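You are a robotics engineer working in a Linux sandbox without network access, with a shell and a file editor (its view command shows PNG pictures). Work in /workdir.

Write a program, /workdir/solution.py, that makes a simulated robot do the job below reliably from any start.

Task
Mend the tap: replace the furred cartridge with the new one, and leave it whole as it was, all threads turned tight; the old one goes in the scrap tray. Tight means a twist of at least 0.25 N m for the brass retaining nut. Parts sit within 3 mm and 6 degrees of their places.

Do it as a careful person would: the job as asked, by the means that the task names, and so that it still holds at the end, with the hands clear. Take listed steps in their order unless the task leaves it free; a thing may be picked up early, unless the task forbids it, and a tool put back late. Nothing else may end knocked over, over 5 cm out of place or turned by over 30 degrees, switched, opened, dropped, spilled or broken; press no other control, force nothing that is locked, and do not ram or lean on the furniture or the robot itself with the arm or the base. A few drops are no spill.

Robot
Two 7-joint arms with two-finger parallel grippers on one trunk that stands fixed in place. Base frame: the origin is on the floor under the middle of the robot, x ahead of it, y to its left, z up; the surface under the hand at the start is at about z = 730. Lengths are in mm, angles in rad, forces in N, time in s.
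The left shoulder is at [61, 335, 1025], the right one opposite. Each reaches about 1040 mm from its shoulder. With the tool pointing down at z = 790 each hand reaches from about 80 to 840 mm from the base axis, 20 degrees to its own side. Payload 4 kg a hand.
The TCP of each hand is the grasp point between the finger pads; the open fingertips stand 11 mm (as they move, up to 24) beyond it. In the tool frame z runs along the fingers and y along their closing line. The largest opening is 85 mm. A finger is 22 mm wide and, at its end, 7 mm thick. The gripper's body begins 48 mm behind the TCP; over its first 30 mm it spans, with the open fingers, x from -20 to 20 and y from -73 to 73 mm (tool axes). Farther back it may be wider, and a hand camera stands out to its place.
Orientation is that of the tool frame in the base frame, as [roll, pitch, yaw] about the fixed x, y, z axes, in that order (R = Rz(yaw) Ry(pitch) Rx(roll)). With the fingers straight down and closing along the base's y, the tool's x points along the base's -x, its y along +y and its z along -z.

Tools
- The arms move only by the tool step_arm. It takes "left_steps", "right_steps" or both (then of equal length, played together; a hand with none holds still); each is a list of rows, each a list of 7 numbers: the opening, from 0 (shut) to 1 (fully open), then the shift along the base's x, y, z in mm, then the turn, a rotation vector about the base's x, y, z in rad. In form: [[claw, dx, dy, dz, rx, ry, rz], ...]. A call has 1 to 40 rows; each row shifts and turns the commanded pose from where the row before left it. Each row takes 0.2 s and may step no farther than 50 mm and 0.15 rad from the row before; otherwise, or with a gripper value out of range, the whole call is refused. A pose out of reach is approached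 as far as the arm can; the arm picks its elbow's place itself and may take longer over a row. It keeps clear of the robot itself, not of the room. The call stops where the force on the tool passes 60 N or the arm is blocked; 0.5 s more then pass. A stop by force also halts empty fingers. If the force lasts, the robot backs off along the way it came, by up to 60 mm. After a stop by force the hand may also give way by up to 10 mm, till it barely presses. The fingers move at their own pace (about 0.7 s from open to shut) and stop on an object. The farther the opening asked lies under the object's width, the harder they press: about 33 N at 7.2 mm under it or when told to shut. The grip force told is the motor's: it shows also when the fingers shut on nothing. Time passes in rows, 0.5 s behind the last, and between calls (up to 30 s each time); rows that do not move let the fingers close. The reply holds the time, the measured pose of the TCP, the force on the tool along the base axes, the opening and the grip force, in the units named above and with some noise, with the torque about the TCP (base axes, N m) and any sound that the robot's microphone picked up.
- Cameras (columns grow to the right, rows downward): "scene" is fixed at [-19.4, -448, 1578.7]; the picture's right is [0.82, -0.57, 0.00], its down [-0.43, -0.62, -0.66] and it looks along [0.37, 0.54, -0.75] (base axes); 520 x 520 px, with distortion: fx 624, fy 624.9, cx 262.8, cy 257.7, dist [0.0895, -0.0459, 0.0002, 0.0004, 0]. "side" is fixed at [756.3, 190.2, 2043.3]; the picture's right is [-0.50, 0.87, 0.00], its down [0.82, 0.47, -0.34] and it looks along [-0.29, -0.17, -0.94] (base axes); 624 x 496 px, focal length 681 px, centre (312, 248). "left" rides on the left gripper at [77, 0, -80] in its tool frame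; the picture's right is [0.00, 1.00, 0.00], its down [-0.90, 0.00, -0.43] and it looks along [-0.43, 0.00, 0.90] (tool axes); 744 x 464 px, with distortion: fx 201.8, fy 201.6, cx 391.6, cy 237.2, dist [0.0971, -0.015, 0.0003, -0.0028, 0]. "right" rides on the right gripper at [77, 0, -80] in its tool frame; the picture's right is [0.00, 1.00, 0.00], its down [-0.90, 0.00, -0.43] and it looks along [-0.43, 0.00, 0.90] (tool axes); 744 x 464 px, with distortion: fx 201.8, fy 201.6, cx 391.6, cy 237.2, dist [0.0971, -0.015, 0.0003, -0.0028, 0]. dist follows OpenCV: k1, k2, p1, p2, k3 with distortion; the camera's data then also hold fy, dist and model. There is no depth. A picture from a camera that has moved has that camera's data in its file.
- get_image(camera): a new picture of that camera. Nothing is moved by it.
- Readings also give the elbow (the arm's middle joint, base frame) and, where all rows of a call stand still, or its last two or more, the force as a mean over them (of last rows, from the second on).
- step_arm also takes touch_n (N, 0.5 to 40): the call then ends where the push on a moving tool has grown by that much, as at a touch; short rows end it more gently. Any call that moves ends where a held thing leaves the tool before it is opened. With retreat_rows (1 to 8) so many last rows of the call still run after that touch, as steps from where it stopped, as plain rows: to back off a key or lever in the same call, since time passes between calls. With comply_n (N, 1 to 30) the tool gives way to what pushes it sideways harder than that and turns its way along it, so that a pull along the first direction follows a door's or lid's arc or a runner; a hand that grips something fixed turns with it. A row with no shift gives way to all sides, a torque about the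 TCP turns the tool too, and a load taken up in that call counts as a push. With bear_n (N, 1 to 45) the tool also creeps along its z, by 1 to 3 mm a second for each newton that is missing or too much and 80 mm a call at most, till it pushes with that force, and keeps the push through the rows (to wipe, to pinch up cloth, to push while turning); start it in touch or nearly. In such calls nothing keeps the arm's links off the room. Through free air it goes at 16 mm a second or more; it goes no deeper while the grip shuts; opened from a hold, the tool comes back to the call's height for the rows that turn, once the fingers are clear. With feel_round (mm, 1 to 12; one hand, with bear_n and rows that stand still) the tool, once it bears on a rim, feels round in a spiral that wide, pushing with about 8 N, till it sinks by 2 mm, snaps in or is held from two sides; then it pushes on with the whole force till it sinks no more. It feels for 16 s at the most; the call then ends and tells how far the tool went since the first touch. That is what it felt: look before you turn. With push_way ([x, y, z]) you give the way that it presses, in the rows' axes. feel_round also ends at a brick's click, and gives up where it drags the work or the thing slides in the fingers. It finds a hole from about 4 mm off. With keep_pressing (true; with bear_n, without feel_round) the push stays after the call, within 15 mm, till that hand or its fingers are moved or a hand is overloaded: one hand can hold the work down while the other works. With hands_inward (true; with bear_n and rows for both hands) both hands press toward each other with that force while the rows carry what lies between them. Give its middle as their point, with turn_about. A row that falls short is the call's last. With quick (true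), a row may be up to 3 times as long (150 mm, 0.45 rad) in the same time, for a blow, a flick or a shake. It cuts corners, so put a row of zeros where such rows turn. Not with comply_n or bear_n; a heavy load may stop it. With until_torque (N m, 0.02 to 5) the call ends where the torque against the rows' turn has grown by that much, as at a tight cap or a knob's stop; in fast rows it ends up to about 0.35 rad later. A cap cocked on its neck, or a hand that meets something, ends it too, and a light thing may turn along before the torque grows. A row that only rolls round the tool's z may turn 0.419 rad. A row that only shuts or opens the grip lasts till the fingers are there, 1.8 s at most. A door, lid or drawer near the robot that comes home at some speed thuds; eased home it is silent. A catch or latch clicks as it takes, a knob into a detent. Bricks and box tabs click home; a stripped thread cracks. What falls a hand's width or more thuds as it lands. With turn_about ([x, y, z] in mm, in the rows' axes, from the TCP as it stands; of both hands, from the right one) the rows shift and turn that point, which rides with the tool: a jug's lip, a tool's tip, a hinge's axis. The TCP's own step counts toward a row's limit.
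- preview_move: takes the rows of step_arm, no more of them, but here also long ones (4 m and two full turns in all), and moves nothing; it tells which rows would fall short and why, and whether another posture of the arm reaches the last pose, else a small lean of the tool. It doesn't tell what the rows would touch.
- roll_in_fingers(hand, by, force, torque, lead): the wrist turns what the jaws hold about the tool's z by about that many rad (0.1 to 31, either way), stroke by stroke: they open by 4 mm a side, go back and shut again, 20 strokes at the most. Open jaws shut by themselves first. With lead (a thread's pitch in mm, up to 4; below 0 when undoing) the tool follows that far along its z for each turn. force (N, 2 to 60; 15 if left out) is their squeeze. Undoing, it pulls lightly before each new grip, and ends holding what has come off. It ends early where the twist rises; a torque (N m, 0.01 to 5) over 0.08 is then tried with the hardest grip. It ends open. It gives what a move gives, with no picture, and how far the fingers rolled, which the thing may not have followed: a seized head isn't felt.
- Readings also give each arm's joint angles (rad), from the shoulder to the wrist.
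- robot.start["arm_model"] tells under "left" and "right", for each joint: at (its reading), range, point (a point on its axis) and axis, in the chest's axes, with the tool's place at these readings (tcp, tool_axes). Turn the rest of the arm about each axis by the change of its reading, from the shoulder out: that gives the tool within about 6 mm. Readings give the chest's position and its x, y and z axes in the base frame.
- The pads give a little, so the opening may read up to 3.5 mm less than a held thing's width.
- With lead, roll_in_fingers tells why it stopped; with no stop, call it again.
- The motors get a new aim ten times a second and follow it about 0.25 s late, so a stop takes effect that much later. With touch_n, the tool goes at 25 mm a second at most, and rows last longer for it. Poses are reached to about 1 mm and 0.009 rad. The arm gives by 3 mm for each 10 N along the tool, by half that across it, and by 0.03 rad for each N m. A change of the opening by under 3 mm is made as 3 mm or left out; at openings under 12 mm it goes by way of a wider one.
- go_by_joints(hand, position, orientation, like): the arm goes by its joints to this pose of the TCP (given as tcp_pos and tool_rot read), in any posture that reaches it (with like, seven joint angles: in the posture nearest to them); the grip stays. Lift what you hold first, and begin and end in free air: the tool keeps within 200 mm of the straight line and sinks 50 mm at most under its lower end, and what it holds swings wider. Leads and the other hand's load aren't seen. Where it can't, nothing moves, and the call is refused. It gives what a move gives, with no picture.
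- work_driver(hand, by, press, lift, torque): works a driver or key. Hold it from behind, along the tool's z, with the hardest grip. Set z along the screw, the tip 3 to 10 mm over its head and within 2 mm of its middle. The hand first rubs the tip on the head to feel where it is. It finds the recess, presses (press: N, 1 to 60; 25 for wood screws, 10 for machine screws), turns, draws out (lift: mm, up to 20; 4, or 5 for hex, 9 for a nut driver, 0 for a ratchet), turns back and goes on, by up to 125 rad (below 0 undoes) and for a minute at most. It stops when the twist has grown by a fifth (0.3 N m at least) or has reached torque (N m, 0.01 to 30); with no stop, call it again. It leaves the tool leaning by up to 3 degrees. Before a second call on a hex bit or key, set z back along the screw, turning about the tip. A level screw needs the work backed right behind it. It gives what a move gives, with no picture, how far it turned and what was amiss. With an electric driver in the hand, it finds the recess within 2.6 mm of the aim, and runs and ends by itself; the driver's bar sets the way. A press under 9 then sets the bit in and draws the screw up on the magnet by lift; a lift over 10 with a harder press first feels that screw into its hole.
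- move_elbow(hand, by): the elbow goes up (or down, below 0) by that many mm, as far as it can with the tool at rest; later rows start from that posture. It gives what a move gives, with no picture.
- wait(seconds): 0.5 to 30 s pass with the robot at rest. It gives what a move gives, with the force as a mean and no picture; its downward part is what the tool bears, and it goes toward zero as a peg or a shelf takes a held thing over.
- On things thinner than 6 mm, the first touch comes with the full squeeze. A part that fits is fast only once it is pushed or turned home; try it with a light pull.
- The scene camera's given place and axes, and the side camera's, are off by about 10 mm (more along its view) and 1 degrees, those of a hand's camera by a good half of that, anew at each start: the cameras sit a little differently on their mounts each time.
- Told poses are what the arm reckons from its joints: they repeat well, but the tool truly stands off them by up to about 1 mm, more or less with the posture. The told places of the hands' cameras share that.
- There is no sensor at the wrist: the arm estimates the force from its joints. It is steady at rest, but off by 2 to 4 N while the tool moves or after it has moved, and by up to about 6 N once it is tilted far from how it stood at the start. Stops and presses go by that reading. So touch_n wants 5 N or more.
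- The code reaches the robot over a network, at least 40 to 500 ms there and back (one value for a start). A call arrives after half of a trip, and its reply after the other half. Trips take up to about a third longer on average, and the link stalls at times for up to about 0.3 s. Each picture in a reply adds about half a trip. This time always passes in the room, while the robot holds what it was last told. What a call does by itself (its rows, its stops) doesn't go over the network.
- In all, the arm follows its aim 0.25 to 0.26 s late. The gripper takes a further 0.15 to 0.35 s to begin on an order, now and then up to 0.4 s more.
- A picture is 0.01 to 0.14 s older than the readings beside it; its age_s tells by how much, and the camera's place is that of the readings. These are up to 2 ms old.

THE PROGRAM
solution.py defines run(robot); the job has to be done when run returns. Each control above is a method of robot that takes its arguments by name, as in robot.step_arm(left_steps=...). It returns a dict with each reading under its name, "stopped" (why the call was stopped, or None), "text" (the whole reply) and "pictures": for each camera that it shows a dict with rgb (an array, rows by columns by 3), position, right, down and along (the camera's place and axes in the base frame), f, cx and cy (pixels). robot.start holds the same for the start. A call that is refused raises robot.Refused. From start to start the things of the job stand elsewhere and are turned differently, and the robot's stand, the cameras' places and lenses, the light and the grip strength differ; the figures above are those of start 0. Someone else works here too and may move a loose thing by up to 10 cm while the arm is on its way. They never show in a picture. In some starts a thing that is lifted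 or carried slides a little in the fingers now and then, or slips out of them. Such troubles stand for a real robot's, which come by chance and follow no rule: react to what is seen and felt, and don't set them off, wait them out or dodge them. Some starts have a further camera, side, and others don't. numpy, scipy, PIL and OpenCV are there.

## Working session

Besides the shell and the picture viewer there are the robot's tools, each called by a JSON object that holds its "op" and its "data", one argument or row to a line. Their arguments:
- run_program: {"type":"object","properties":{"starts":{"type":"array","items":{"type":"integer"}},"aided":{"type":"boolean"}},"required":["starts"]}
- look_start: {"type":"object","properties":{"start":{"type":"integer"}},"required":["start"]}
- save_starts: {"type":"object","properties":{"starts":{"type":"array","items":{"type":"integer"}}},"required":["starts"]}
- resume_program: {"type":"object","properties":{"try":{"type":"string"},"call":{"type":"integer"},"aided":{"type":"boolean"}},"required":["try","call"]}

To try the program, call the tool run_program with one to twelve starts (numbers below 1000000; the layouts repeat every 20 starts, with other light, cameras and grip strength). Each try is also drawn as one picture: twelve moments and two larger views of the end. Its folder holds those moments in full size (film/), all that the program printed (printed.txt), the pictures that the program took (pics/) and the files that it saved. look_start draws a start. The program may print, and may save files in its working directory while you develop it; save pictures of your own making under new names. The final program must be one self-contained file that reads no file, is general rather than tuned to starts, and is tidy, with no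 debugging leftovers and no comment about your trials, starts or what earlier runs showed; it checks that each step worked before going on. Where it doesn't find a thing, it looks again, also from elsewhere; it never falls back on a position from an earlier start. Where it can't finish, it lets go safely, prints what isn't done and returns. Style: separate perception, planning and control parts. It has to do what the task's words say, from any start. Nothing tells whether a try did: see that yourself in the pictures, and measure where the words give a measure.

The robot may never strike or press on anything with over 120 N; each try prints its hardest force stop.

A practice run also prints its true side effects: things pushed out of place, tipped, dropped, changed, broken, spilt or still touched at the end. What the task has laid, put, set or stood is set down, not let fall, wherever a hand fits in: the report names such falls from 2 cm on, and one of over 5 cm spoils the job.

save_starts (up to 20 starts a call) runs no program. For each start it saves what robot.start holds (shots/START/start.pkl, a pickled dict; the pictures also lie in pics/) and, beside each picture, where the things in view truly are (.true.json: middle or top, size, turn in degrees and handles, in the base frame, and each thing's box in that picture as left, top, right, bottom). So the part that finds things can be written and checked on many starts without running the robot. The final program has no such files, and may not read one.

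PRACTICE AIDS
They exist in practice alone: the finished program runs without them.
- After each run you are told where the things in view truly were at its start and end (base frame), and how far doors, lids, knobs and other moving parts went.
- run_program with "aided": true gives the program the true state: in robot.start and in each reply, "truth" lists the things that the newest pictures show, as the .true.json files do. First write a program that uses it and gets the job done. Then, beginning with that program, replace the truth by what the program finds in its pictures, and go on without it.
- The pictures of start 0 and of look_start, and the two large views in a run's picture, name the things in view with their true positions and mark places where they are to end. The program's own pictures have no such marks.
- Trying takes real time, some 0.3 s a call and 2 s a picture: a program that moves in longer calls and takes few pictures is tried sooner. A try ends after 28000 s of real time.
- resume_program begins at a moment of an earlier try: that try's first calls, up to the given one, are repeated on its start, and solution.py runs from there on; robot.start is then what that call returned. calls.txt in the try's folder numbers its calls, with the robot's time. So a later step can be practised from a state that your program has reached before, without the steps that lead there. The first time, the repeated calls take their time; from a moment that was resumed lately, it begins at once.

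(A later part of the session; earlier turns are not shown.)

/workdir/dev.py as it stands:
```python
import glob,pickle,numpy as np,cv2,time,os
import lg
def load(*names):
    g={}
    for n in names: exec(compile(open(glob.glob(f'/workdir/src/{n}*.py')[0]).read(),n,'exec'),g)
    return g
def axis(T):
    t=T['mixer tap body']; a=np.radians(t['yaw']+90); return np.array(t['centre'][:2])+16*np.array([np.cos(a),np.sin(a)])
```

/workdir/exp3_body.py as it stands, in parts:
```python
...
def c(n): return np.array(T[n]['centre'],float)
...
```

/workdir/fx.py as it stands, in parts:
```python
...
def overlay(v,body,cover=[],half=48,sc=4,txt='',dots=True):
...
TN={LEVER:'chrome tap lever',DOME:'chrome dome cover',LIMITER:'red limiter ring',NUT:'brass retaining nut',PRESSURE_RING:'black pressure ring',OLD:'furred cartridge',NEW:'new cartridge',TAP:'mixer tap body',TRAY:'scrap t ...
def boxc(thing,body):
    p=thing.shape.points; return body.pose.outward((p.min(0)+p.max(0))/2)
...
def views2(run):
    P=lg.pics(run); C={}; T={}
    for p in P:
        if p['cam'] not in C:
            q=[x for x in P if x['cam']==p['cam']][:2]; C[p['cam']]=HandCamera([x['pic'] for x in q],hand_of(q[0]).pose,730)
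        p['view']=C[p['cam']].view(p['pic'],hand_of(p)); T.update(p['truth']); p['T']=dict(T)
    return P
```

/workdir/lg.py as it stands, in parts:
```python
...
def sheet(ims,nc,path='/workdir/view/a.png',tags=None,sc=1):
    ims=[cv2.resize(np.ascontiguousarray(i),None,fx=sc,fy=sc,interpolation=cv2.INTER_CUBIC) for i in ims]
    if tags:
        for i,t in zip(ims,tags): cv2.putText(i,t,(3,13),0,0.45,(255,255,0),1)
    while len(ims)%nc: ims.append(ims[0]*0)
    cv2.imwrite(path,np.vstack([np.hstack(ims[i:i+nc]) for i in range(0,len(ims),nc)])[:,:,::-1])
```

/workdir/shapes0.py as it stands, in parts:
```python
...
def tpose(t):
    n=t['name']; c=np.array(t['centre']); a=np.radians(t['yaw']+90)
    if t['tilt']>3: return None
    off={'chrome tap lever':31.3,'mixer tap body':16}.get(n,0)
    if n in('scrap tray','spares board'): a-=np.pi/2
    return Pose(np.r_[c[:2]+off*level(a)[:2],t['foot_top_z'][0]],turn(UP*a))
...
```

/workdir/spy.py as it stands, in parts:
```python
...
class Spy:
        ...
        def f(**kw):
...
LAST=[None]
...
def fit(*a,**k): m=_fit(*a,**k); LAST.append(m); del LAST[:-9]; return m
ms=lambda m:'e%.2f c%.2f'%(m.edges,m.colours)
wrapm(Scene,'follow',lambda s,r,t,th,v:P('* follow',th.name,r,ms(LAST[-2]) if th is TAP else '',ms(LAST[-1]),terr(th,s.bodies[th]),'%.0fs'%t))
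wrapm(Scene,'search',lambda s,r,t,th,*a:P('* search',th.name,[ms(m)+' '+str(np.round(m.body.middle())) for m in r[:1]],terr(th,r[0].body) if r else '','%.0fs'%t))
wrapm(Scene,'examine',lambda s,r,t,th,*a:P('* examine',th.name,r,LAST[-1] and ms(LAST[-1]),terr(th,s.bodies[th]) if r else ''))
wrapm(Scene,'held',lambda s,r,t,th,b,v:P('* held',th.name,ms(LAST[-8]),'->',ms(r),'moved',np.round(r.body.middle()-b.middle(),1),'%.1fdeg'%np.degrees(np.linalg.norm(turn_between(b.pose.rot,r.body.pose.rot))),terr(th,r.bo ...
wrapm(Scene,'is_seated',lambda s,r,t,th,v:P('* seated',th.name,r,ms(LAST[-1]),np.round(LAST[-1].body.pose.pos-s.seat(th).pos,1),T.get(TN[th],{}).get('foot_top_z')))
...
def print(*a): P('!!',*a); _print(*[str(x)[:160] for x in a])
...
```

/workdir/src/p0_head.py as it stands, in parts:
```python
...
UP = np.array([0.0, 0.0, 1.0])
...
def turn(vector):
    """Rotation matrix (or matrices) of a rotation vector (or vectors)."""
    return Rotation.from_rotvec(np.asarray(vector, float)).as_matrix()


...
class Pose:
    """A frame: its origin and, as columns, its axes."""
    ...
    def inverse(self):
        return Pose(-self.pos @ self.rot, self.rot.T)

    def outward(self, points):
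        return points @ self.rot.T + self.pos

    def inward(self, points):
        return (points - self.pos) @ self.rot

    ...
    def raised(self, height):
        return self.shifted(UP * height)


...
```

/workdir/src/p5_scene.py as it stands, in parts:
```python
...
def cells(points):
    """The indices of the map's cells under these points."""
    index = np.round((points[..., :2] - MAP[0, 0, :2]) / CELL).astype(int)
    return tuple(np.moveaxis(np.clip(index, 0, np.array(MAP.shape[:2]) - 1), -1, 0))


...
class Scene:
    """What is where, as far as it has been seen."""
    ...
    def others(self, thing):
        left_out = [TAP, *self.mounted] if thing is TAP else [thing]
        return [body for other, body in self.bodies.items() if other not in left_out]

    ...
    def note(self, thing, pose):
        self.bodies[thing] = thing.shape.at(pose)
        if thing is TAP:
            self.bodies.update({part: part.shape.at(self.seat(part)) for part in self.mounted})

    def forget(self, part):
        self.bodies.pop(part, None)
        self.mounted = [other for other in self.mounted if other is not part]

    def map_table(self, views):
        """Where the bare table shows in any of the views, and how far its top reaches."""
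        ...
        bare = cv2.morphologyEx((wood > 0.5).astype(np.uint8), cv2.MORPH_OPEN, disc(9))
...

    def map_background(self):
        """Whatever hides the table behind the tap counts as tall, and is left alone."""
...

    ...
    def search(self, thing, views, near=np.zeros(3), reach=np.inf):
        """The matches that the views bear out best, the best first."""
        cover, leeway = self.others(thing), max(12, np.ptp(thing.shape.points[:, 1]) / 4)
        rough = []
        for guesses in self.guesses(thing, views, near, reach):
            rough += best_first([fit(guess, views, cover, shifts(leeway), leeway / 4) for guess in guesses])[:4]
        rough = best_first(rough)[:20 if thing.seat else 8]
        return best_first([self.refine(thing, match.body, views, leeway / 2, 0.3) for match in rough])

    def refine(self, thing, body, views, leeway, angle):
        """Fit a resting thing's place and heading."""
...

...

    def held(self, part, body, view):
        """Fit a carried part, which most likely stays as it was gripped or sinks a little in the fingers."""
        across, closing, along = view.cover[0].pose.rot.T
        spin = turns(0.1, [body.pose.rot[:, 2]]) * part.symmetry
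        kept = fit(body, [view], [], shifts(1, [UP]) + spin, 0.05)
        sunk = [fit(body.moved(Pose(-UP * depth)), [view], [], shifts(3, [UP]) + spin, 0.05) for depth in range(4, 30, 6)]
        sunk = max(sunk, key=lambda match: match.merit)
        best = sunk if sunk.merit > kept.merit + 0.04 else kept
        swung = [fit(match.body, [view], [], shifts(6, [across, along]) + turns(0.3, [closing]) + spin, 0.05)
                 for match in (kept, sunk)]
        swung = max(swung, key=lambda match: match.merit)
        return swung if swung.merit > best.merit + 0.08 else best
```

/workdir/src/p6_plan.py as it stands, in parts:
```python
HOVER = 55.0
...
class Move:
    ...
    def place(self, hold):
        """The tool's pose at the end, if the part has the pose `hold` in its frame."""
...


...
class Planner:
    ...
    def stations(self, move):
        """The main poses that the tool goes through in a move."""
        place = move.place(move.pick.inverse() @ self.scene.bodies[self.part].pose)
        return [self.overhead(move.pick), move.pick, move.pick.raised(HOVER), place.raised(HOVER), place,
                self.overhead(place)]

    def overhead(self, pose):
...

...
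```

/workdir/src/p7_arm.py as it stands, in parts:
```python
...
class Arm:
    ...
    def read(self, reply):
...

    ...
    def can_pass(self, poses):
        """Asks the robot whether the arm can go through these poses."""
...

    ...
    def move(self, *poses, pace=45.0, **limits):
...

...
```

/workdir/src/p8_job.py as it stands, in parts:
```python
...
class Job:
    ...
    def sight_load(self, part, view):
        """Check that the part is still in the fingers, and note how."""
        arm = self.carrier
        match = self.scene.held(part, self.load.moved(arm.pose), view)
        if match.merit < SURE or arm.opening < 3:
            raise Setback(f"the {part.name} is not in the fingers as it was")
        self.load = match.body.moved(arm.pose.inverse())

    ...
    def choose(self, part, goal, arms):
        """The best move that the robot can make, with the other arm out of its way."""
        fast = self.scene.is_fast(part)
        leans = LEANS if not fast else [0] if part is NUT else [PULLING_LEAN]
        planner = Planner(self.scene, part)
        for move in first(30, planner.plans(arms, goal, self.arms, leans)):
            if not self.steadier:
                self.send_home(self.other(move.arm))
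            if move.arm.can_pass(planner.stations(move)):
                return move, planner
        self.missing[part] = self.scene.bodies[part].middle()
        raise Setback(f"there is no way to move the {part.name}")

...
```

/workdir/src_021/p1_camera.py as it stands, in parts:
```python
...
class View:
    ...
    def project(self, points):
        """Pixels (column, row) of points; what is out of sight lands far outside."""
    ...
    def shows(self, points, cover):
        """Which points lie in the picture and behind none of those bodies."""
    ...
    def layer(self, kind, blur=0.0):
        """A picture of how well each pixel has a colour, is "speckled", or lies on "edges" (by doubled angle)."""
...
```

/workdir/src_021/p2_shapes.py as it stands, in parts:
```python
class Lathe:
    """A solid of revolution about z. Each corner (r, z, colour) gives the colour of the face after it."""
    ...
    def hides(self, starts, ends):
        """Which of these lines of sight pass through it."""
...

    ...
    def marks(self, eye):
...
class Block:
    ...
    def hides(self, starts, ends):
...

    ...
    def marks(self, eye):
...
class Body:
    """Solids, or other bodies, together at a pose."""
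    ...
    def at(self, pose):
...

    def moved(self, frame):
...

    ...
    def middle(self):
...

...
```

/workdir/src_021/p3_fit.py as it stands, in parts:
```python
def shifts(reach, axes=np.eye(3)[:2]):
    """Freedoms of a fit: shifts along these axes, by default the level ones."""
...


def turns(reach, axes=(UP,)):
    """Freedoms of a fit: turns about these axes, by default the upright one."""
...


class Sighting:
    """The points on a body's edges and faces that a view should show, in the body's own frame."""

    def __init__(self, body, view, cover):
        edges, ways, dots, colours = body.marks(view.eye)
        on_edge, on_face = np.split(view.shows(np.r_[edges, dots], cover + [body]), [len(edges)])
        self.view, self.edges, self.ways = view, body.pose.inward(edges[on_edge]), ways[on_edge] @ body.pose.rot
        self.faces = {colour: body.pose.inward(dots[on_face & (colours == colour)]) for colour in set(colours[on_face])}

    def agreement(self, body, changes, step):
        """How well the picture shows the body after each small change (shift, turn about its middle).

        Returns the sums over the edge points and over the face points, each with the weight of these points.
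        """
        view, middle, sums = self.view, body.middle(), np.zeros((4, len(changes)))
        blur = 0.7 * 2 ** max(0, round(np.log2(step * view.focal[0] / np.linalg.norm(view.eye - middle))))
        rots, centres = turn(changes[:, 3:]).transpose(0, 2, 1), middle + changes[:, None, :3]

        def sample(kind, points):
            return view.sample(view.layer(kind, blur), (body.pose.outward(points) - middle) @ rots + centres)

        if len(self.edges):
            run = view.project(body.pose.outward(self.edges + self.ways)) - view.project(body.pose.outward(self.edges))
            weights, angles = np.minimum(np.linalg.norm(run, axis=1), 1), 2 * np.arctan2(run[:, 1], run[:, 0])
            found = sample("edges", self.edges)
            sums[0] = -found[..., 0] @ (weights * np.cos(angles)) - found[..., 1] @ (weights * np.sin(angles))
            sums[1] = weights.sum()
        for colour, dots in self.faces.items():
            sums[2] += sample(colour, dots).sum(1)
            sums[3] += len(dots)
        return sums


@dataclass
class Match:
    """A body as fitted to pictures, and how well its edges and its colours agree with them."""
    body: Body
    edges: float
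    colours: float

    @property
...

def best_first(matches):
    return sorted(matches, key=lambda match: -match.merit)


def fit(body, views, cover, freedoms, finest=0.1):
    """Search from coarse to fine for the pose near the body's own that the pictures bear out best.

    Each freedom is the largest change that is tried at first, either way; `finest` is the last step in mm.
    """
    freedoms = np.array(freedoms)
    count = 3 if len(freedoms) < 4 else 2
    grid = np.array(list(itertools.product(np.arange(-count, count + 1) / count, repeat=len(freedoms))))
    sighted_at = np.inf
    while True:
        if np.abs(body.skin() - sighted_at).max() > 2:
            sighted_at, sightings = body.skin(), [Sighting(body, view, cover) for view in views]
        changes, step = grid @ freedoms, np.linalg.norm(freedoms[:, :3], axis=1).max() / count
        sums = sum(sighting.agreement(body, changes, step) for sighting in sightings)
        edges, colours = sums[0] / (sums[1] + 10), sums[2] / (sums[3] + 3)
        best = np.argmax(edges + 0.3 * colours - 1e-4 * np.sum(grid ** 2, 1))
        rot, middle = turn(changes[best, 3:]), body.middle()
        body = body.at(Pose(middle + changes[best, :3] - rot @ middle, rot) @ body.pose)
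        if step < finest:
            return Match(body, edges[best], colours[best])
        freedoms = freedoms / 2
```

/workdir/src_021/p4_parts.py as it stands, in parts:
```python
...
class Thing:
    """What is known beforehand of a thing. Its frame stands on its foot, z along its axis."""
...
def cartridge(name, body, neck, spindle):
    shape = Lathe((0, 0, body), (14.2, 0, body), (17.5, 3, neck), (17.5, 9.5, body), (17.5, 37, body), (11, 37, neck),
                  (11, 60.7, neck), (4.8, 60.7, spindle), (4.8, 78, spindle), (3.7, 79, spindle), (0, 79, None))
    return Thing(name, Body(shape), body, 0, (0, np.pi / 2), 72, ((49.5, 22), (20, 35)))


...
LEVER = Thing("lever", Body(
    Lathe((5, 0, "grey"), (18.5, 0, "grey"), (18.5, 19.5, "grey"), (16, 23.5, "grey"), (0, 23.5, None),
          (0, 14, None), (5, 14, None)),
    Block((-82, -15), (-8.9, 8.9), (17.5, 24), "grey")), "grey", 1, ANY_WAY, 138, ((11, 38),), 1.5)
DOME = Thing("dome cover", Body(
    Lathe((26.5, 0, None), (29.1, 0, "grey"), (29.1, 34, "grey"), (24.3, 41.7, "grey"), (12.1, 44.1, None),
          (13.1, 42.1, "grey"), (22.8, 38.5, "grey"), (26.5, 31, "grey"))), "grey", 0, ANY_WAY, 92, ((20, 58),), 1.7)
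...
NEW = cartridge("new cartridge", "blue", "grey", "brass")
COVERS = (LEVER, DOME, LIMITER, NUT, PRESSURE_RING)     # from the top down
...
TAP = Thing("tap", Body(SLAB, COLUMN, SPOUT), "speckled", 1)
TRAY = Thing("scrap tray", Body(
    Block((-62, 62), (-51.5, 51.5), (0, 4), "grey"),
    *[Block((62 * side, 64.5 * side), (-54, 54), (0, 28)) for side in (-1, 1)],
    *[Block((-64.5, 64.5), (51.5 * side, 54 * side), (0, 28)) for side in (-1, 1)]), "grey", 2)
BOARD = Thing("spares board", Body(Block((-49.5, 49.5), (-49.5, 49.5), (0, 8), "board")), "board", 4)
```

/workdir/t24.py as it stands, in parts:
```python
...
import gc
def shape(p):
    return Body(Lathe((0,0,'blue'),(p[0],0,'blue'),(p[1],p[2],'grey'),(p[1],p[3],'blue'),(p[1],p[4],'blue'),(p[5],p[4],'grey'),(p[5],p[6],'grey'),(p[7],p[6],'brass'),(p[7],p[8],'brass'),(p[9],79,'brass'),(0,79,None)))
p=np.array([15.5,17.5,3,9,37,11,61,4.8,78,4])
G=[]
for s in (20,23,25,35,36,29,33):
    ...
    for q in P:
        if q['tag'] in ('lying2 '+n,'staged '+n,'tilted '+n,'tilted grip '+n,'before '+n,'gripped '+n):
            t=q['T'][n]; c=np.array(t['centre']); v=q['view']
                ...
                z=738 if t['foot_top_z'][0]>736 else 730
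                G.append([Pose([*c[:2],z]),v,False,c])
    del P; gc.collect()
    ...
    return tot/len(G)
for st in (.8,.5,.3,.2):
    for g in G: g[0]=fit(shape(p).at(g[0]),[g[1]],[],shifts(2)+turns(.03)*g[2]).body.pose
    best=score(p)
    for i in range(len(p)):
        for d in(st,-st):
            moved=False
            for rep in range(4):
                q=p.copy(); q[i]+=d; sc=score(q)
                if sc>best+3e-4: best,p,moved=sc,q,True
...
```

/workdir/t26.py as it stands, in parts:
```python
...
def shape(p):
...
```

```bash
cd /workdir; for s in 60 62; do echo == $s; grep -E '^\*|^!!|preview' runs/022_start$s/out.txt | cut -c1-170 | grep -v 'plan' | sed 's/tilt 0\/0//' | awk '/furred/{p=1} p' | head -36; done
```

```text
== 60
* held furred cartridge e0.48 c0.54 -> e0.48 c0.54 moved [0.  0.  0.3] 0.0deg err [0.1 0.8 0.4] 
* follow scrap tray True  e0.42 c0.75 err [-1.  0.  0.]  0s
* follow furred cartridge True  e0.54 c0.75 err [-0.3  0.2  0.5]  0s
  #209 preview right hand would fall short: row 7, 8, 9, 10 (row 7: the arm would meet the other arm; short by 43.0 mm and 0.209 rad; another posture of the arm reaches t
  #210 preview right hand would fall short: row 7, 8, 9, 10 (row 7: the arm would meet the other arm; short by 43.0 mm and 0.209 rad; another posture of the arm reaches t
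  #211 preview right hand would fall short: row 3, 4, 5, 6 (row 3: the arm would meet the other arm; short by 60.0 mm and 0.122 rad; another posture of the arm reaches th
  #212 preview right hand would fall short: row 3, 4, 5, 6 (row 3: the arm would meet the other arm; short by 60.0 mm and 0.122 rad; another posture of the arm reaches th
* follow new cartridge True  e0.62 c0.83 err [ 0.4 -0.6  0.1] tilt 90/90 0s
* held new cartridge e0.57 c0.88 -> e0.57 c0.88 moved [0.  0.  0.1] 0.0deg err [-1.  -0.2 -0. ] tilt 90/90
* follow new cartridge True  e0.62 c0.77 err [-0.5 -0.3  0.1] tilt 90/90 0s
* follow new cartridge True  e0.63 c0.84 err [-0.9 -0.5  0.1] tilt 90/90 0s
* held new cartridge e0.62 c0.61 -> e0.62 c0.61 moved [ 0.   0.  -0.2] 0.0deg err [-0.7  0.  -0.5] tilt 1/0
* follow new cartridge True  e0.54 c0.72 err [-1.3 -0.8  0.5]  0s
* follow new cartridge True  e0.60 c0.60 err [-1.6  0.2  0.5]  0s
* held new cartridge e0.41 c0.73 -> e0.51 c0.75 moved [-2.7 -0.  -4. ] 3.6deg err [-4.7  0.5 -4.5] tilt 3/0
* follow tap True e0.35 c0.72 e0.42 c0.80 err [-0.7  0.5 -0.5]  0s
* held new cartridge e0.52 c0.75 -> e0.52 c0.75 moved [ 0.   0.  -0.3] 0.0deg err [-4.5  0.7 -4.2] tilt 0/4
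* follow tap True e0.37 c0.69 e0.39 c0.73 err [-1.1  0.8 -0.5]  0s
* held new cartridge e0.52 c0.76 -> e0.52 c0.76 moved [0.  0.  0.1] 0.0deg err [-4.1  0.6 -4.4] tilt 0/4
* follow tap True e0.38 c0.69 e0.41 c0.72 err [-1.4  0.6 -0.5]  0s
* held new cartridge e0.45 c0.72 -> e0.45 c0.72 moved [ 0.   0.  -0.5] 0.0deg err [-4.5  0.9 -4.5] tilt 0/5
* follow tap True e0.37 c0.70 e0.39 c0.74 err [-1.4  0.7 -0.5]  0s
* held new cartridge e0.50 c0.76 -> e0.50 c0.76 moved [0.  0.  0.7] 0.0deg err [-4.2  0.6 -4.2] tilt 0/2
* follow tap True e0.36 c0.69 e0.39 c0.76 err [-1.1  1.1 -0.5]  0s
* held new cartridge e0.46 c0.73 -> e0.46 c0.73 moved [ 0.   0.  -0.5] 0.0deg err [-4.1  1.  -4.4] tilt 0/5
* follow tap True e0.38 c0.70 e0.40 c0.75 err [-1.4  1.  -0.5]  0s
!! Trying again: the new cartridge does not go onto the tap
* search new cartridge ['e0.49 c0.50 [ 277. -161.  759.]'] err [-1.8  0.7  0.5]  4s
* search new cartridge ['e0.56 c0.63 [ 278. -162.  759.]'] err [-1.1  0.5  0.5]  2s
* examine new cartridge True e0.56 c0.64 err [-1.1  0.5  0.5] 
* follow new cartridge True  e0.57 c0.64 err [-0.1 -1.   0.5]  0s
* held new cartridge e0.43 c0.74 -> e0.43 c0.74 moved [ 0.   0.  -0.5] 0.0deg err [-1.7 -0.7 -0.2] 
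* follow tap True e0.36 c0.68 e0.41 c0.79 err [ 0.5 -0.4 -0.5]  0s
* follow tap True e0.48 c0.74 e0.45 c0.71 err [ 0.1 -0.6 -0.5]  0s
* seated new cartridge True e0.55 c0.74 [0.  0.  0.8] [802.0, 881.0]
* follow pressure ring True  e0.56 c0.74 err [-0.7 -0.7 -0.2]  0s
== 62
* held furred cartridge e0.49 c0.59 -> e0.49 c0.59 moved [0.  0.  0.5] 0.0deg err [ 0.9 -0.6 -0.2] 
* follow scrap tray True  e0.40 c0.75 err [0.9 0.3 0. ]  0s
* follow furred cartridge True  e0.48 c0.74 err [ 0.9 -0.3  0.5]  0s
* follow new cartridge True  e0.61 c0.65 err [-0.1 -0.1  0.5]  0s
* held new cartridge e0.41 c0.74 -> e0.50 c0.78 moved [-3.8  0.  -6.4] 4.3deg err [-4.9  0.7 -6.7] tilt 5/0
* follow tap True e0.38 c0.72 e0.42 c0.77 err [ 0.2  0.3 -0.5]  0s
* held new cartridge e0.51 c0.78 -> e0.51 c0.78 moved [0.  0.  0.1] 0.0deg err [-5.2  0.8 -6.4] tilt 0/4
* follow tap True e0.39 c0.70 e0.40 c0.75 err [ 0.   0.7 -0.5]  0s
* held new cartridge e0.35 c0.70 -> e0.52 c0.76 moved [-0.4  0.   1.7] 5.4deg err [-4.1  0.5 -4.4] tilt 5/9
* follow tap True e0.41 c0.71 e0.40 c0.74 err [ 0.2  0.1 -0.5]  0s
* held new cartridge e0.49 c0.77 -> e0.49 c0.77 moved [ 0.   0.  -0.1] 0.0deg err [-3.1  0.3 -4.9] tilt 0/4
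* follow tap True e0.37 c0.72 e0.40 c0.76 err [ 0.   0.5 -0.5]  0s
* held new cartridge e0.49 c0.78 -> e0.49 c0.78 moved [0. 0. 0.] 0.0deg err [-3.3  0.3 -5.3] tilt 0/4
* follow tap True e0.37 c0.73 e0.41 c0.77 err [ 0.4  0.2 -0.5]  0s
* held new cartridge e0.43 c0.76 -> e0.43 c0.76 moved [ 0.   0.  -0.2] 0.0deg err [-3.3  0.1 -5.1] tilt 0/5
* follow tap True e0.38 c0.71 e0.41 c0.75 err [ 1.   0.2 -0.5]  0s
!! Trying again: the new cartridge does not go onto the tap
* search new cartridge ['e0.51 c0.51 [ 406. -228.  759.]'] err [1.6 0.1 0.5]  4s
* search new cartridge ['e0.52 c0.63 [ 405. -228.  759.]'] err [ 0.8 -0.4  0.5]  3s
* examine new cartridge True e0.53 c0.64 err [ 0.8 -0.4  0.5] 
* follow new cartridge True  e0.58 c0.62 err [ 1.3 -0.3  0.5]  0s
* held new cartridge e0.39 c0.77 -> e0.39 c0.77 moved [0.  0.  0.5] 0.0deg err [0.6 0.8 0.4] 
* follow tap True e0.38 c0.72 e0.42 c0.77 err [ 0.8 -0.1 -0.5]  0s
* follow tap True e0.47 c0.77 e0.46 c0.71 err [ 1.4 -0.4 -0.5]  0s
* seated new cartridge True e0.57 c0.71 [0. 0. 1.] [802.0, 881.0]
* follow pressure ring True  e0.64 c0.76 err [ 0.1 -0.1 -0.2]  0s
* held pressure ring e0.60 c0.84 -> e0.60 c0.84 moved [0.  0.  0.3] 0.0deg err [0.5 0.3 0.1] 
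* follow tap True e0.45 c0.72 e0.48 c0.67 err [ 0.8  0.1 -0.5]  0s
* follow tap True e0.45 c0.75 e0.43 c0.69 err [ 0.4  0.2 -0.5]  0s
* seated pressure ring True e0.39 c0.80 [0. 0. 0.] [839.0, 847.0]
* follow retaining nut True  e0.78 c0.89 err [-0.1 -0.1  0.2]  0s
* held retaining nut e0.72 c0.86 -> e0.72 c0.86 moved [0. 0. 0.] 0.0deg err [0.4 0.6 0.1] tilt 0/1
* follow tap True e0.40 c0.63 e0.43 c0.61 err [ 1.3 -0.3 -0.5]  0s
* follow tap True e0.44 c0.66 e0.44 c0.61 err [-0.5  0.1 -0.5]  0s
* seated retaining nut True e0.44 c0.65 [ 0.  0. -1.] [826.0, 851.0]
* follow limiter ring True  e0.51 c0.78 err [0.9 0.1 0.5]  0s
```

```bash
cd /workdir; cat > t28.py <<'E'
from fx import *
ims=[]
for run in ('022_start62','022_start60'):
    P=views2(run); I=[i for i,p in enumerate(P) if p['tag'].endswith('insert/look/picture')][0]
    g=P[I-1]; q=P[I]; print(g['tag'],q['tag']); t=g['T'][TN[NEW]]
    b=fit(NEW.shape.at(Pose([*t['centre'][:2],730])),[g['view']],[],shifts(3)).body; hold=g['view'].cover[0].pose.inverse()@b.pose
    b2=NEW.shape.at(q['view'].cover[0].pose@hold); m=Scene().held(NEW,b2,q['view'])
    ims+=[overlay(g['view'],b,half=72,sc=3),overlay(q['view'],b2,half=72,sc=3),overlay(q['view'],m.body,half=72,sc=3)]
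    del P
lg.sheet(ims,3)
E
OMP_NUM_THREADS=1 python t28.py
```

```text
advance/take/look/picture advance/mount/insert/look/picture
advance/take/look/picture advance/mount/insert/look/picture
```

View /workdir/view/a.png

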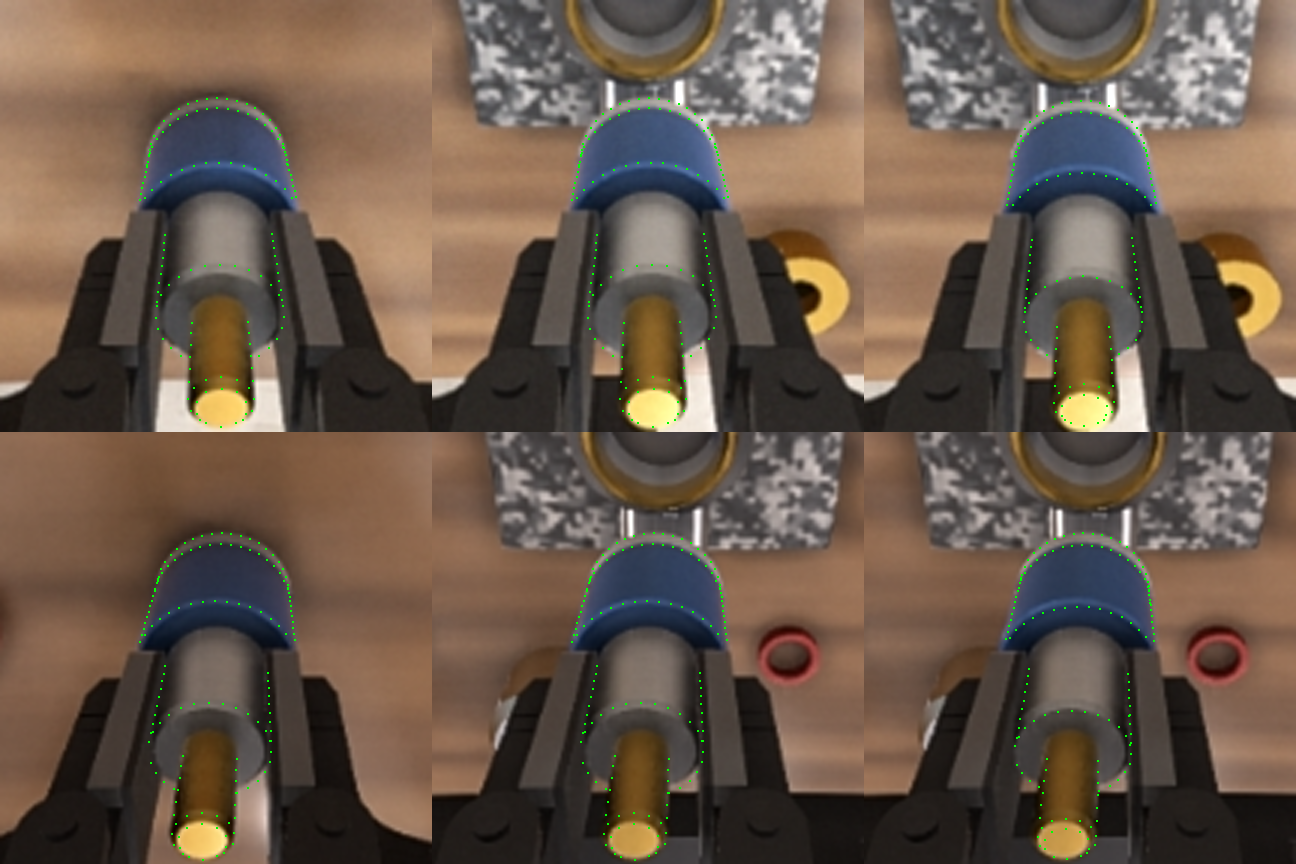

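```bash
cd /workdir; cat > t28.py <<'E'
from fx import *
ims=[]
def scene(P):
    S=Scene(); V=[p['view'] for p in P[:4]]; S.map_table(V); T=P[3]['T']
    for th in (TAP,TRAY,BOARD): S.note(th,tpose(T[TN[th]]))
    S.map_background(); return S
for run in ('022_start61','022_start65'):
    P=views2(run); I=[i for i,p in enumerate(P) if 'find' in p['tag']][:3]
    S=scene(P); S.forget(LEVER)
    ms=S.search(LEVER,[P[I[0]]['view']]); print([(np.round(m.body.middle()),round(m.merit,2)) for m in ms[:6]])
    ims.append(overlay(P[I[0]]['view'],ms[0].body,half=72,sc=3))
    V=[P[i]['view'] for i in I[1:]]; m=S.search(LEVER,V,ms[0].body.middle(),15)[0]
    ims+=[overlay(v,m.body,S.others(LEVER),half=72,sc=3) for v in V]
    del P
lg.sheet(ims,3)
E
OMP_NUM_THREADS=1 python t28.py | sed 's/array//g;s/np.float64//g'
```

```text
[(([469., 103., 748.]), (0.52)), (([565., -71., 882.]), (0.52)), (([565., -71., 890.]), (0.51)), (([565., -71., 886.]), (0.51)), (([565., -70., 894.]), (0.5)), (([463., 108., 740.]), (0.48))]
[(([ 290., -263.,  740.]), (0.65)), (([ 293., -260.,  744.]), (0.6)), (([514., -70., 882.]), (0.58)), (([514., -70., 886.]), (0.55)), (([515., -70., 890.]), (0.53)), (([ 277., -494.,  748.]), (0.52))]
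```

View /workdir/view/a.png

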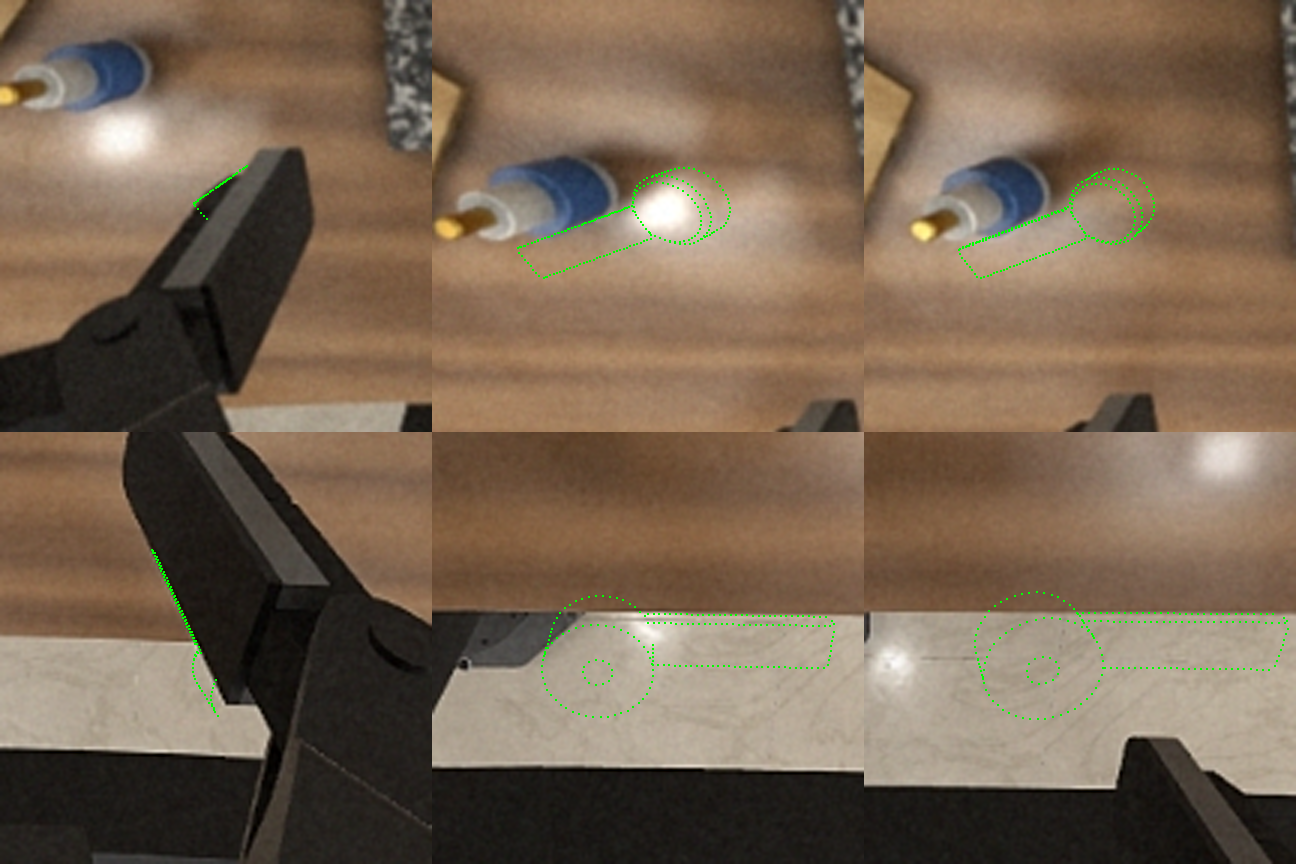

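```bash
cd /workdir; python - <<'E'
s=open('src/p3_fit.py').read()
a=s.index('class Sighting')
s=s[:a]+'''class Sighting:
    """The points on a body's edges and faces that a view should show, in the body's own frame."""

    def __init__(self, body, view, cover):
        edges, ways, dots, colours = body.marks(view.eye)
        points = np.r_[edges, dots]
        facing = ~body.hides(points, np.broadcast_to(view.eye, points.shape))
        seen = facing.copy()
        seen[facing] = view.shows(points[facing], cover)
        on_edge, on_face = np.split(seen, [len(edges)])
        self.view, self.share = view, seen.sum() / facing.sum()
        self.edges, self.ways = body.pose.inward(edges[on_edge]), ways[on_edge] @ body.pose.rot
        self.faces = {colour: body.pose.inward(dots[on_face & (colours == colour)]) for colour in set(colours[on_face])}

    def agreement(self, body, changes, step):
        """How well the picture shows the body after each small change (shift, turn about its middle).

        Gives three pairs of a sum and its weight: for the edges, for the edges that run in the direction
        least borne out, and for the faces' colours.
        """
        view, middle, sums = self.view, body.middle(), np.zeros((3, 2, len(changes)))
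        blur = 0.7 * 2 ** max(0, round(np.log2(step * view.focal[0] / np.linalg.norm(view.eye - middle))))
        rots, centres = turn(changes[:, 3:]).transpose(0, 2, 1), middle + changes[:, None, :3]

        def sample(kind, points):
            return view.sample(view.layer(kind, blur), (body.pose.outward(points) - middle) @ rots + centres)

        if len(self.edges):
            run = view.project(body.pose.outward(self.edges + self.ways)) - view.project(body.pose.outward(self.edges))
            weights, angles = np.minimum(np.linalg.norm(run, axis=1), 1), 2 * np.arctan2(run[:, 1], run[:, 0])
            doubled = np.c_[np.cos(angles), np.sin(angles)]
            found = -np.sum(sample("edges", self.edges) * doubled, -1) * weights
            for row, values in enumerate((found, weights)):
                sums[0, row] = values.sum(-1)
                sums[1, row] = values.sum(-1) - np.linalg.norm(values @ doubled, axis=-1)
        for colour, dots in self.faces.items():
            sums[2, 0] += sample(colour, dots).sum(1)
            sums[2, 1] += len(dots)
        return sums


@dataclass
class Match:
    """A body as fitted to pictures: how its edges, its worst edges and its colours agree, and how much shows."""
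    body: Body
    edges: float
    worst: float
    colours: float
    share: float

    @property
    def merit(self):
        return min(self.edges, 1.3 * self.worst) * min(self.colours / 0.4, 1) * min(self.share / 0.6, 1)


'''+s[s.index('def best_first'):]
s=s.replace('''        edges, colours = sums[0] / (sums[1] + 10), sums[2] / (sums[3] + 3)
''','''        edges, worst, colours = sums[:, 0] / (sums[:, 1] + [[10], [10], [3]])
''').replace('''return Match(body, edges[best], colours[best])''','''return Match(body, edges[best], worst[best], colours[best], max(sighting.share for sighting in sightings))''')
open('src/p3_fit.py','w').write(s)
E
cat >> fx.py <<'E'
def agreement(body,view,cover,ch,blur):
    s=Sighting(body,view,cover).agreement(body,ch,1e-3); return s[0,0],s[0,1],s[2,0],s[2,1]
ms=lambda m:'m%.2f(e%.2f w%.2f c%.2f s%.2f)'%(m.merit,m.edges,m.worst,m.colours,m.share)
E
python - <<'E'
s=open('/workdir/t24.py').read()
a=s.index('def shape'); b=s.index('G=[]')
s=s[:a]+'''def shape(p):
    return Body(Lathe((0,0,'blue'),(14.2,0,'blue'),(17.5,3,'grey'),(17.5,p[0],'blue'),(17.5,p[1],'blue'),(p[2],37,'blue'),(p[3],37,'grey'),(p[3],p[4],'grey'),(p[5],p[6],'grey'),(p[7],p[6],'brass'),(p[7],p[8],'brass'),(p[9],79,'brass'),(0,79,None)))
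p=np.array([9.5,36,16.5,11,60,10,61,4.8,78,3.8])
'''+s[b:]
s=s.replace("'before '+n,'gripped '+n)","'gripped '+n,'over tap '+n,'lifted '+n)").replace("('lying2 '+n,'staged '+n,","('lying2 '+n,")
s=s.replace("G.append([Pose([*c[:2],z]),v,False,c])","""pose=Pose([*c[:2],z])
                if q['tag'].startswith('gripped'): hold=v.cover[0].pose.inverse()@pose
                else: pose=v.cover[0].pose@hold
                G.append([pose,v,False,pose.outward(UP*39.5)])""")
s=s.replace("(.8,.5,.3,.2)","(.5,.3,.2)")
s=s[:s.index('lg.sheet')]+'''
for g in G:
    if not g[2]:
        A=g[1].cover[0].pose; R=A.rot.T; b=shape(p).at(g[0]); m0=fit(b,[g[1]],[],shifts(.5),.05)
        m=fit(b,[g[1]],[],shifts(6,R[[0,2]])+turns(.3,R[[1]]),.05); print(np.round(m.body.middle()-b.middle(),1)[::2],'%.2f/%.2f'%(m0.edges,m.edges),end=' ')
lg.sheet([overlay(g[1],shape(p).at(g[0]),half=72,sc=3) for g in G if not g[2]][:6],3)
'''
open('/workdir/t24.py','w').write(s)
E
OMP_NUM_THREADS=1 python t24.py
```

```text
39 18
[ 9.5 38.  16.5 11.5 60.   9.5 61.   4.8 78.   3.8] 0.534
[ 9.5 38.  16.5 11.5 60.   9.5 61.   4.8 78.3  3.8] 0.536
[ 9.5 38.  16.5 11.5 60.   9.5 61.   4.8 78.1  3.8] 0.537
True [-0.28  0.02  0.  ] [0.63 0.83 0.  ]
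False [-0.39  0.1   0.  ] [0.55 0.47 0.  ]
[-1.4 -2.4] 0.45/0.46 [-0.7 -1. ] 0.47/0.48 [-0.8 -1.4] 0.48/0.50 [-1.7 -3. ] 0.49/0.49 [-0.8 -1.2] 0.53/0.54 [-0.3 -0.2] 0.49/0.50 [-2.  -3.9] 0.48/0.49 [-1.2 -2.3] 0.49/0.50 [-1.5 -2.6] 0.48/0.49 [-2.4 -4.6] 0.48/0.50 [-1.4 -2.2] 0.49/0.51 [-1.6 -3.1] 0.45/0.47 [-1.6 -3. ] 0.42/0.43 [-0.4 -0.7] 0.46/0.46 [-0.3  1.4] 0.45/0.46 [-0.7 -1. ] 0.56/0.57 [-0.5 -0.8] 0.59/0.59 [-0.3 -0.5] 0.57/0.57 [-0.4 -0.8] 0.51/0.52 [-0.6 -1.1] 0.55/0.55 [-0.5 -0.9] 0.51/0.52 
```

View /workdir/view/a.png

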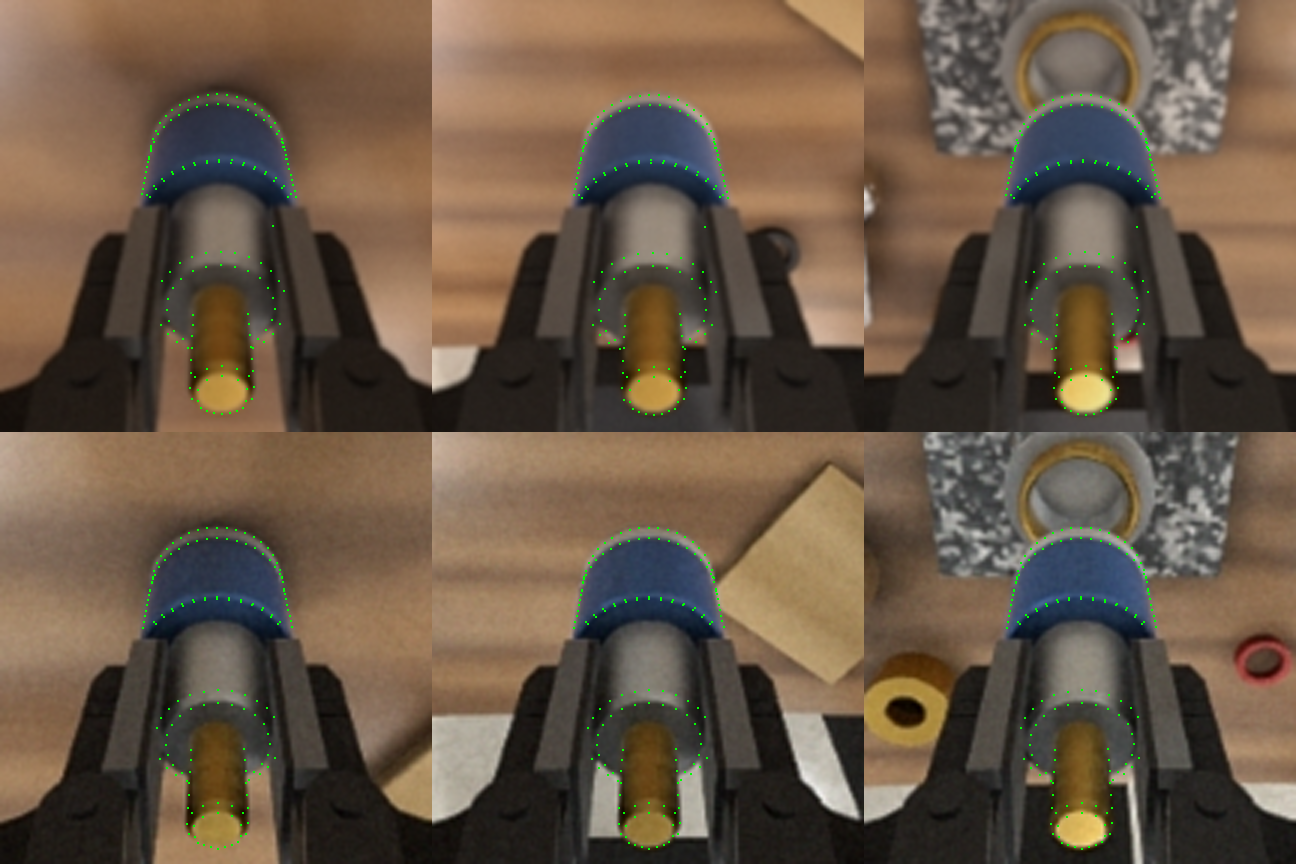

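```bash
cd /workdir; python - <<'E'
def sub(path,old,new):
    s=open(path).read(); assert s.count(old)==1,(path,old,s.count(old)); open(path,'w').write(s.replace(old,new))
p='src/p4_parts.py'
s=open(p).read(); a=s.index('    shape = Lathe((0, 0, body)'); b=s.index('    return Thing(name, Body(shape), body')
s=s[:a]+'''    shape = Lathe((0, 0, body), (14.2, 0, body), (17.5, 3, neck), (17.5, 9.5, body), (17.5, 36.4, body),
                  (16.5, 37.2, body), (11, 37.2, neck), (11, 59.8, neck), (9.6, 61, neck), (4.8, 61, spindle),
                  (4.8, 78.2, spindle), (3.8, 79, spindle), (0, 79, None))
'''+s[b:]
open(p,'w').write(s)
p='src/p5_scene.py'
s=open(p).read(); a=s.index('    def held(')
s=s[:a]+'''    def held(self, part, body, view, hand):
        """Fit a carried part: it stays as it was gripped, unless it is plainly seen to have sunk or swung."""
        across, closing, _ = hand.rot.T
        spin = turns(0.1, [body.pose.rot[:, 2]]) * part.symmetry
        kept = fit(body, [view], [], shifts(0.8, [UP]) + spin, 0.05)
        sunk = best_first(fit(body.moved(Pose(-UP * depth)), [view], [], shifts(3, [UP]) + spin, 0.05)
                          for depth in range(4, 30, 6))[0]
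        swung = []
        for start in (kept.body, sunk.body):
            swing = 0.3 * np.r_[np.cross(closing, start.middle() - hand.outward(UP * 12)), closing]
            swung.append(fit(start, [view], [], shifts(3, [UP]) + shifts(1, [across]) + [swing] + spin, 0.05))
        best = sunk if sunk.merit > kept.merit + 0.04 else kept
        return max(best, *swung, key=lambda match: match.merit - 0.08 * (match is not best))
'''
open(p,'w').write(s)
sub('src/p8_job.py','self.load.moved(arm.pose), view)','self.load.moved(arm.pose), view, arm.pose)')
sub(p,'''        return best_first([self.refine(thing, match.body, views, leeway / 2, 0.3) for match in rough])
''','''        fine = [self.refine(thing, match.body, views, leeway / 2, 0.3) for match in rough]
        return best_first(match for match in fine if self.top[cells(match.body.middle())])
''')
p='src/p6_plan.py'
sub(p,'''        return [self.overhead(move.pick), move.pick, move.pick.raised(HOVER), place.raised(HOVER), place,
                self.overhead(place)]''','''        return [self.overhead(move.pick), move.pick, move.pick.raised(HOVER), place.raised(HOVER), place,
                self.overhead(place)]''')
sub('src/p8_job.py','''            if move.arm.can_pass(planner.stations(move)):''','''            if move.arm.can_pass(planner.stations(move)[:3 if self.steadier else None]):''')
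sub('spy.py',"ms=lambda m:'e%.2f c%.2f'%(m.edges,m.colours)","ms=lambda m:'m%.2f(e%.2f w%.2f c%.2f s%.2f)'%(m.merit,m.edges,m.worst,m.colours,m.share)")
sub('spy.py',"lambda s,r,t,th,b,v:","lambda s,r,t,th,b,v,h:")
sub('spy.py',"'* follow',th.name,r,ms(LAST[-2]) if th is TAP else '',ms(LAST[-1])","'* follow',th.name,r,ms(LAST[-2] if th is TAP else LAST[-1])")
E
cat >> fx.py <<'E'
def scene2(P):
    S=Scene(); V=[p['view'] for p in P[:4]]; S.map_table(V); T=P[3]['T']
    for th in (TAP,TRAY,BOARD): S.note(th,tpose(T[TN[th]]))
    S.map_background(); return S
E
cat > t29.py <<'E'
from fx import *
import sys
# true against false merit in logged search pictures
run,name=sys.argv[1:3]; th=globals()[name]; P=views2(run); S=scene2(P)
for x in COVERS[:COVERS.index(th)+1]: S.forget(x)
I=[i for i,p in enumerate(P) if 'find' in p['tag']][:int(sys.argv[3])]
for i in I:
    t=time.time(); R=S.search(th,[P[i]['view']]); c=np.array(P[i]['T'][TN[th]]['centre'])
    ok=[m for m in R if np.linalg.norm(boxc(th,m.body)-c)<12]; bad=[m for m in R if np.linalg.norm(boxc(th,m.body)-c)>25]
    print(run,i,np.round(P[i]['view'].eye),'true',ms(ok[0]) if ok else None,'false',*[ms(m)+str(np.round(m.body.middle())) for m in bad[:1]],'%.0fs'%(time.time()-t),flush=True)
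E
export OMP_NUM_THREADS=1; (python t29.py 022_start61 LEVER 3; python t29.py 022_start65 LEVER 3) > o1.txt & python t29.py 022_start63 DOME 8 > o2.txt; wait; cat o1.txt o2.txt
```

```text
022_start61 6 [ 610.  -71. 1090.] true m0.51(e0.52 w0.39 c0.91 s1.00) false m0.32(e0.32 w0.43 c0.52 s0.75)[441. -88. 744.] 40s
022_start61 7 [ 640. -106. 1074.] true m0.50(e0.57 w0.38 c0.95 s1.00) false m0.23(e0.23 w0.31 c0.71 s0.94)[ 538. -144.  763.] 39s
022_start61 8 [ 641.  -38. 1073.] true m0.50(e0.58 w0.39 c0.95 s1.00) false m0.31(e0.33 w0.24 c0.91 s1.00)[ 516. -376.  752.] 37s
022_start65 6 [ 560.  -68. 1075.] true m0.58(e0.58 w0.48 c0.90 s1.00) false m0.32(e0.32 w0.34 c0.59 s1.00)[292.  72. 744.] 38s
022_start65 7 [ 396. -303.  921.] true None false m0.15(e0.27 w0.12 c0.67 s1.00)[ 287. -142.  744.] 18s
022_start65 8 [ 376. -235.  920.] true None false m0.23(e0.23 w0.18 c0.66 s1.00)[ 284. -298.  744.] 17s
022_start63 11 [ 632.  -21. 1080.] true m0.54(e0.54 w0.55 c0.81 s1.00) false m0.22(e0.22 w0.41 c0.97 s1.00)[ 483. -265.  786.] 21s
022_start63 12 [405. 340. 971.] true None false m0.21(e0.25 w0.24 c0.33 s0.79)[475. 333. 759.] 5s
022_start63 13 [406. 410. 971.] true None false m0.16(e0.20 w0.12 c0.66 s0.65)[342. 232. 759.] 6s
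022_start63 14 [ 416. -430.  957.] true None false m0.22(e0.22 w0.40 c0.93 s1.00)[ 447. -339.  763.] 8s
022_start63 15 [ 416. -359.  957.] true None false m0.40(e0.43 w0.30 c0.92 s0.98)[ 445. -350.  786.] 8s
022_start63 30 [ 372. -111. 1078.] true None false m0.24(e0.24 w0.33 c0.85 s0.98)[ 518. -281.  763.] 14s
022_start63 31 [ 396. -435.  957.] true None false m0.41(e0.41 w0.56 c0.89 s0.86)[ 438. -344.  786.] 6s
022_start63 32 [ 396. -364.  957.] true None false m0.47(e0.47 w0.47 c0.94 s0.87)[ 442. -350.  763.] 7s
```

```bash
cd /workdir; cat > t28.py <<'E'
from fx import *
ims=[]; P=views2('022_start63'); S=scene2(P); S.forget(LEVER); S.forget(DOME)
for i in (15,31,32):
    v=P[i]['view']; m=S.search(DOME,[v],np.array([445,-350,0]),20)[0]; print(ms(m))
    ims+=[overlay(v,m.body,S.others(DOME),half=72,sc=3)]
for i in (15,31,32): ims+=[overlay(P[i]['view'],S.bodies[TRAY],half=108,sc=2)]
lg.sheet(ims,3)
E
OMP_NUM_THREADS=1 python t28.py
```

```text
m0.40(e0.43 w0.30 c0.92 s0.98)
m0.41(e0.41 w0.56 c0.89 s0.86)
m0.47(e0.47 w0.47 c0.94 s0.87)
```

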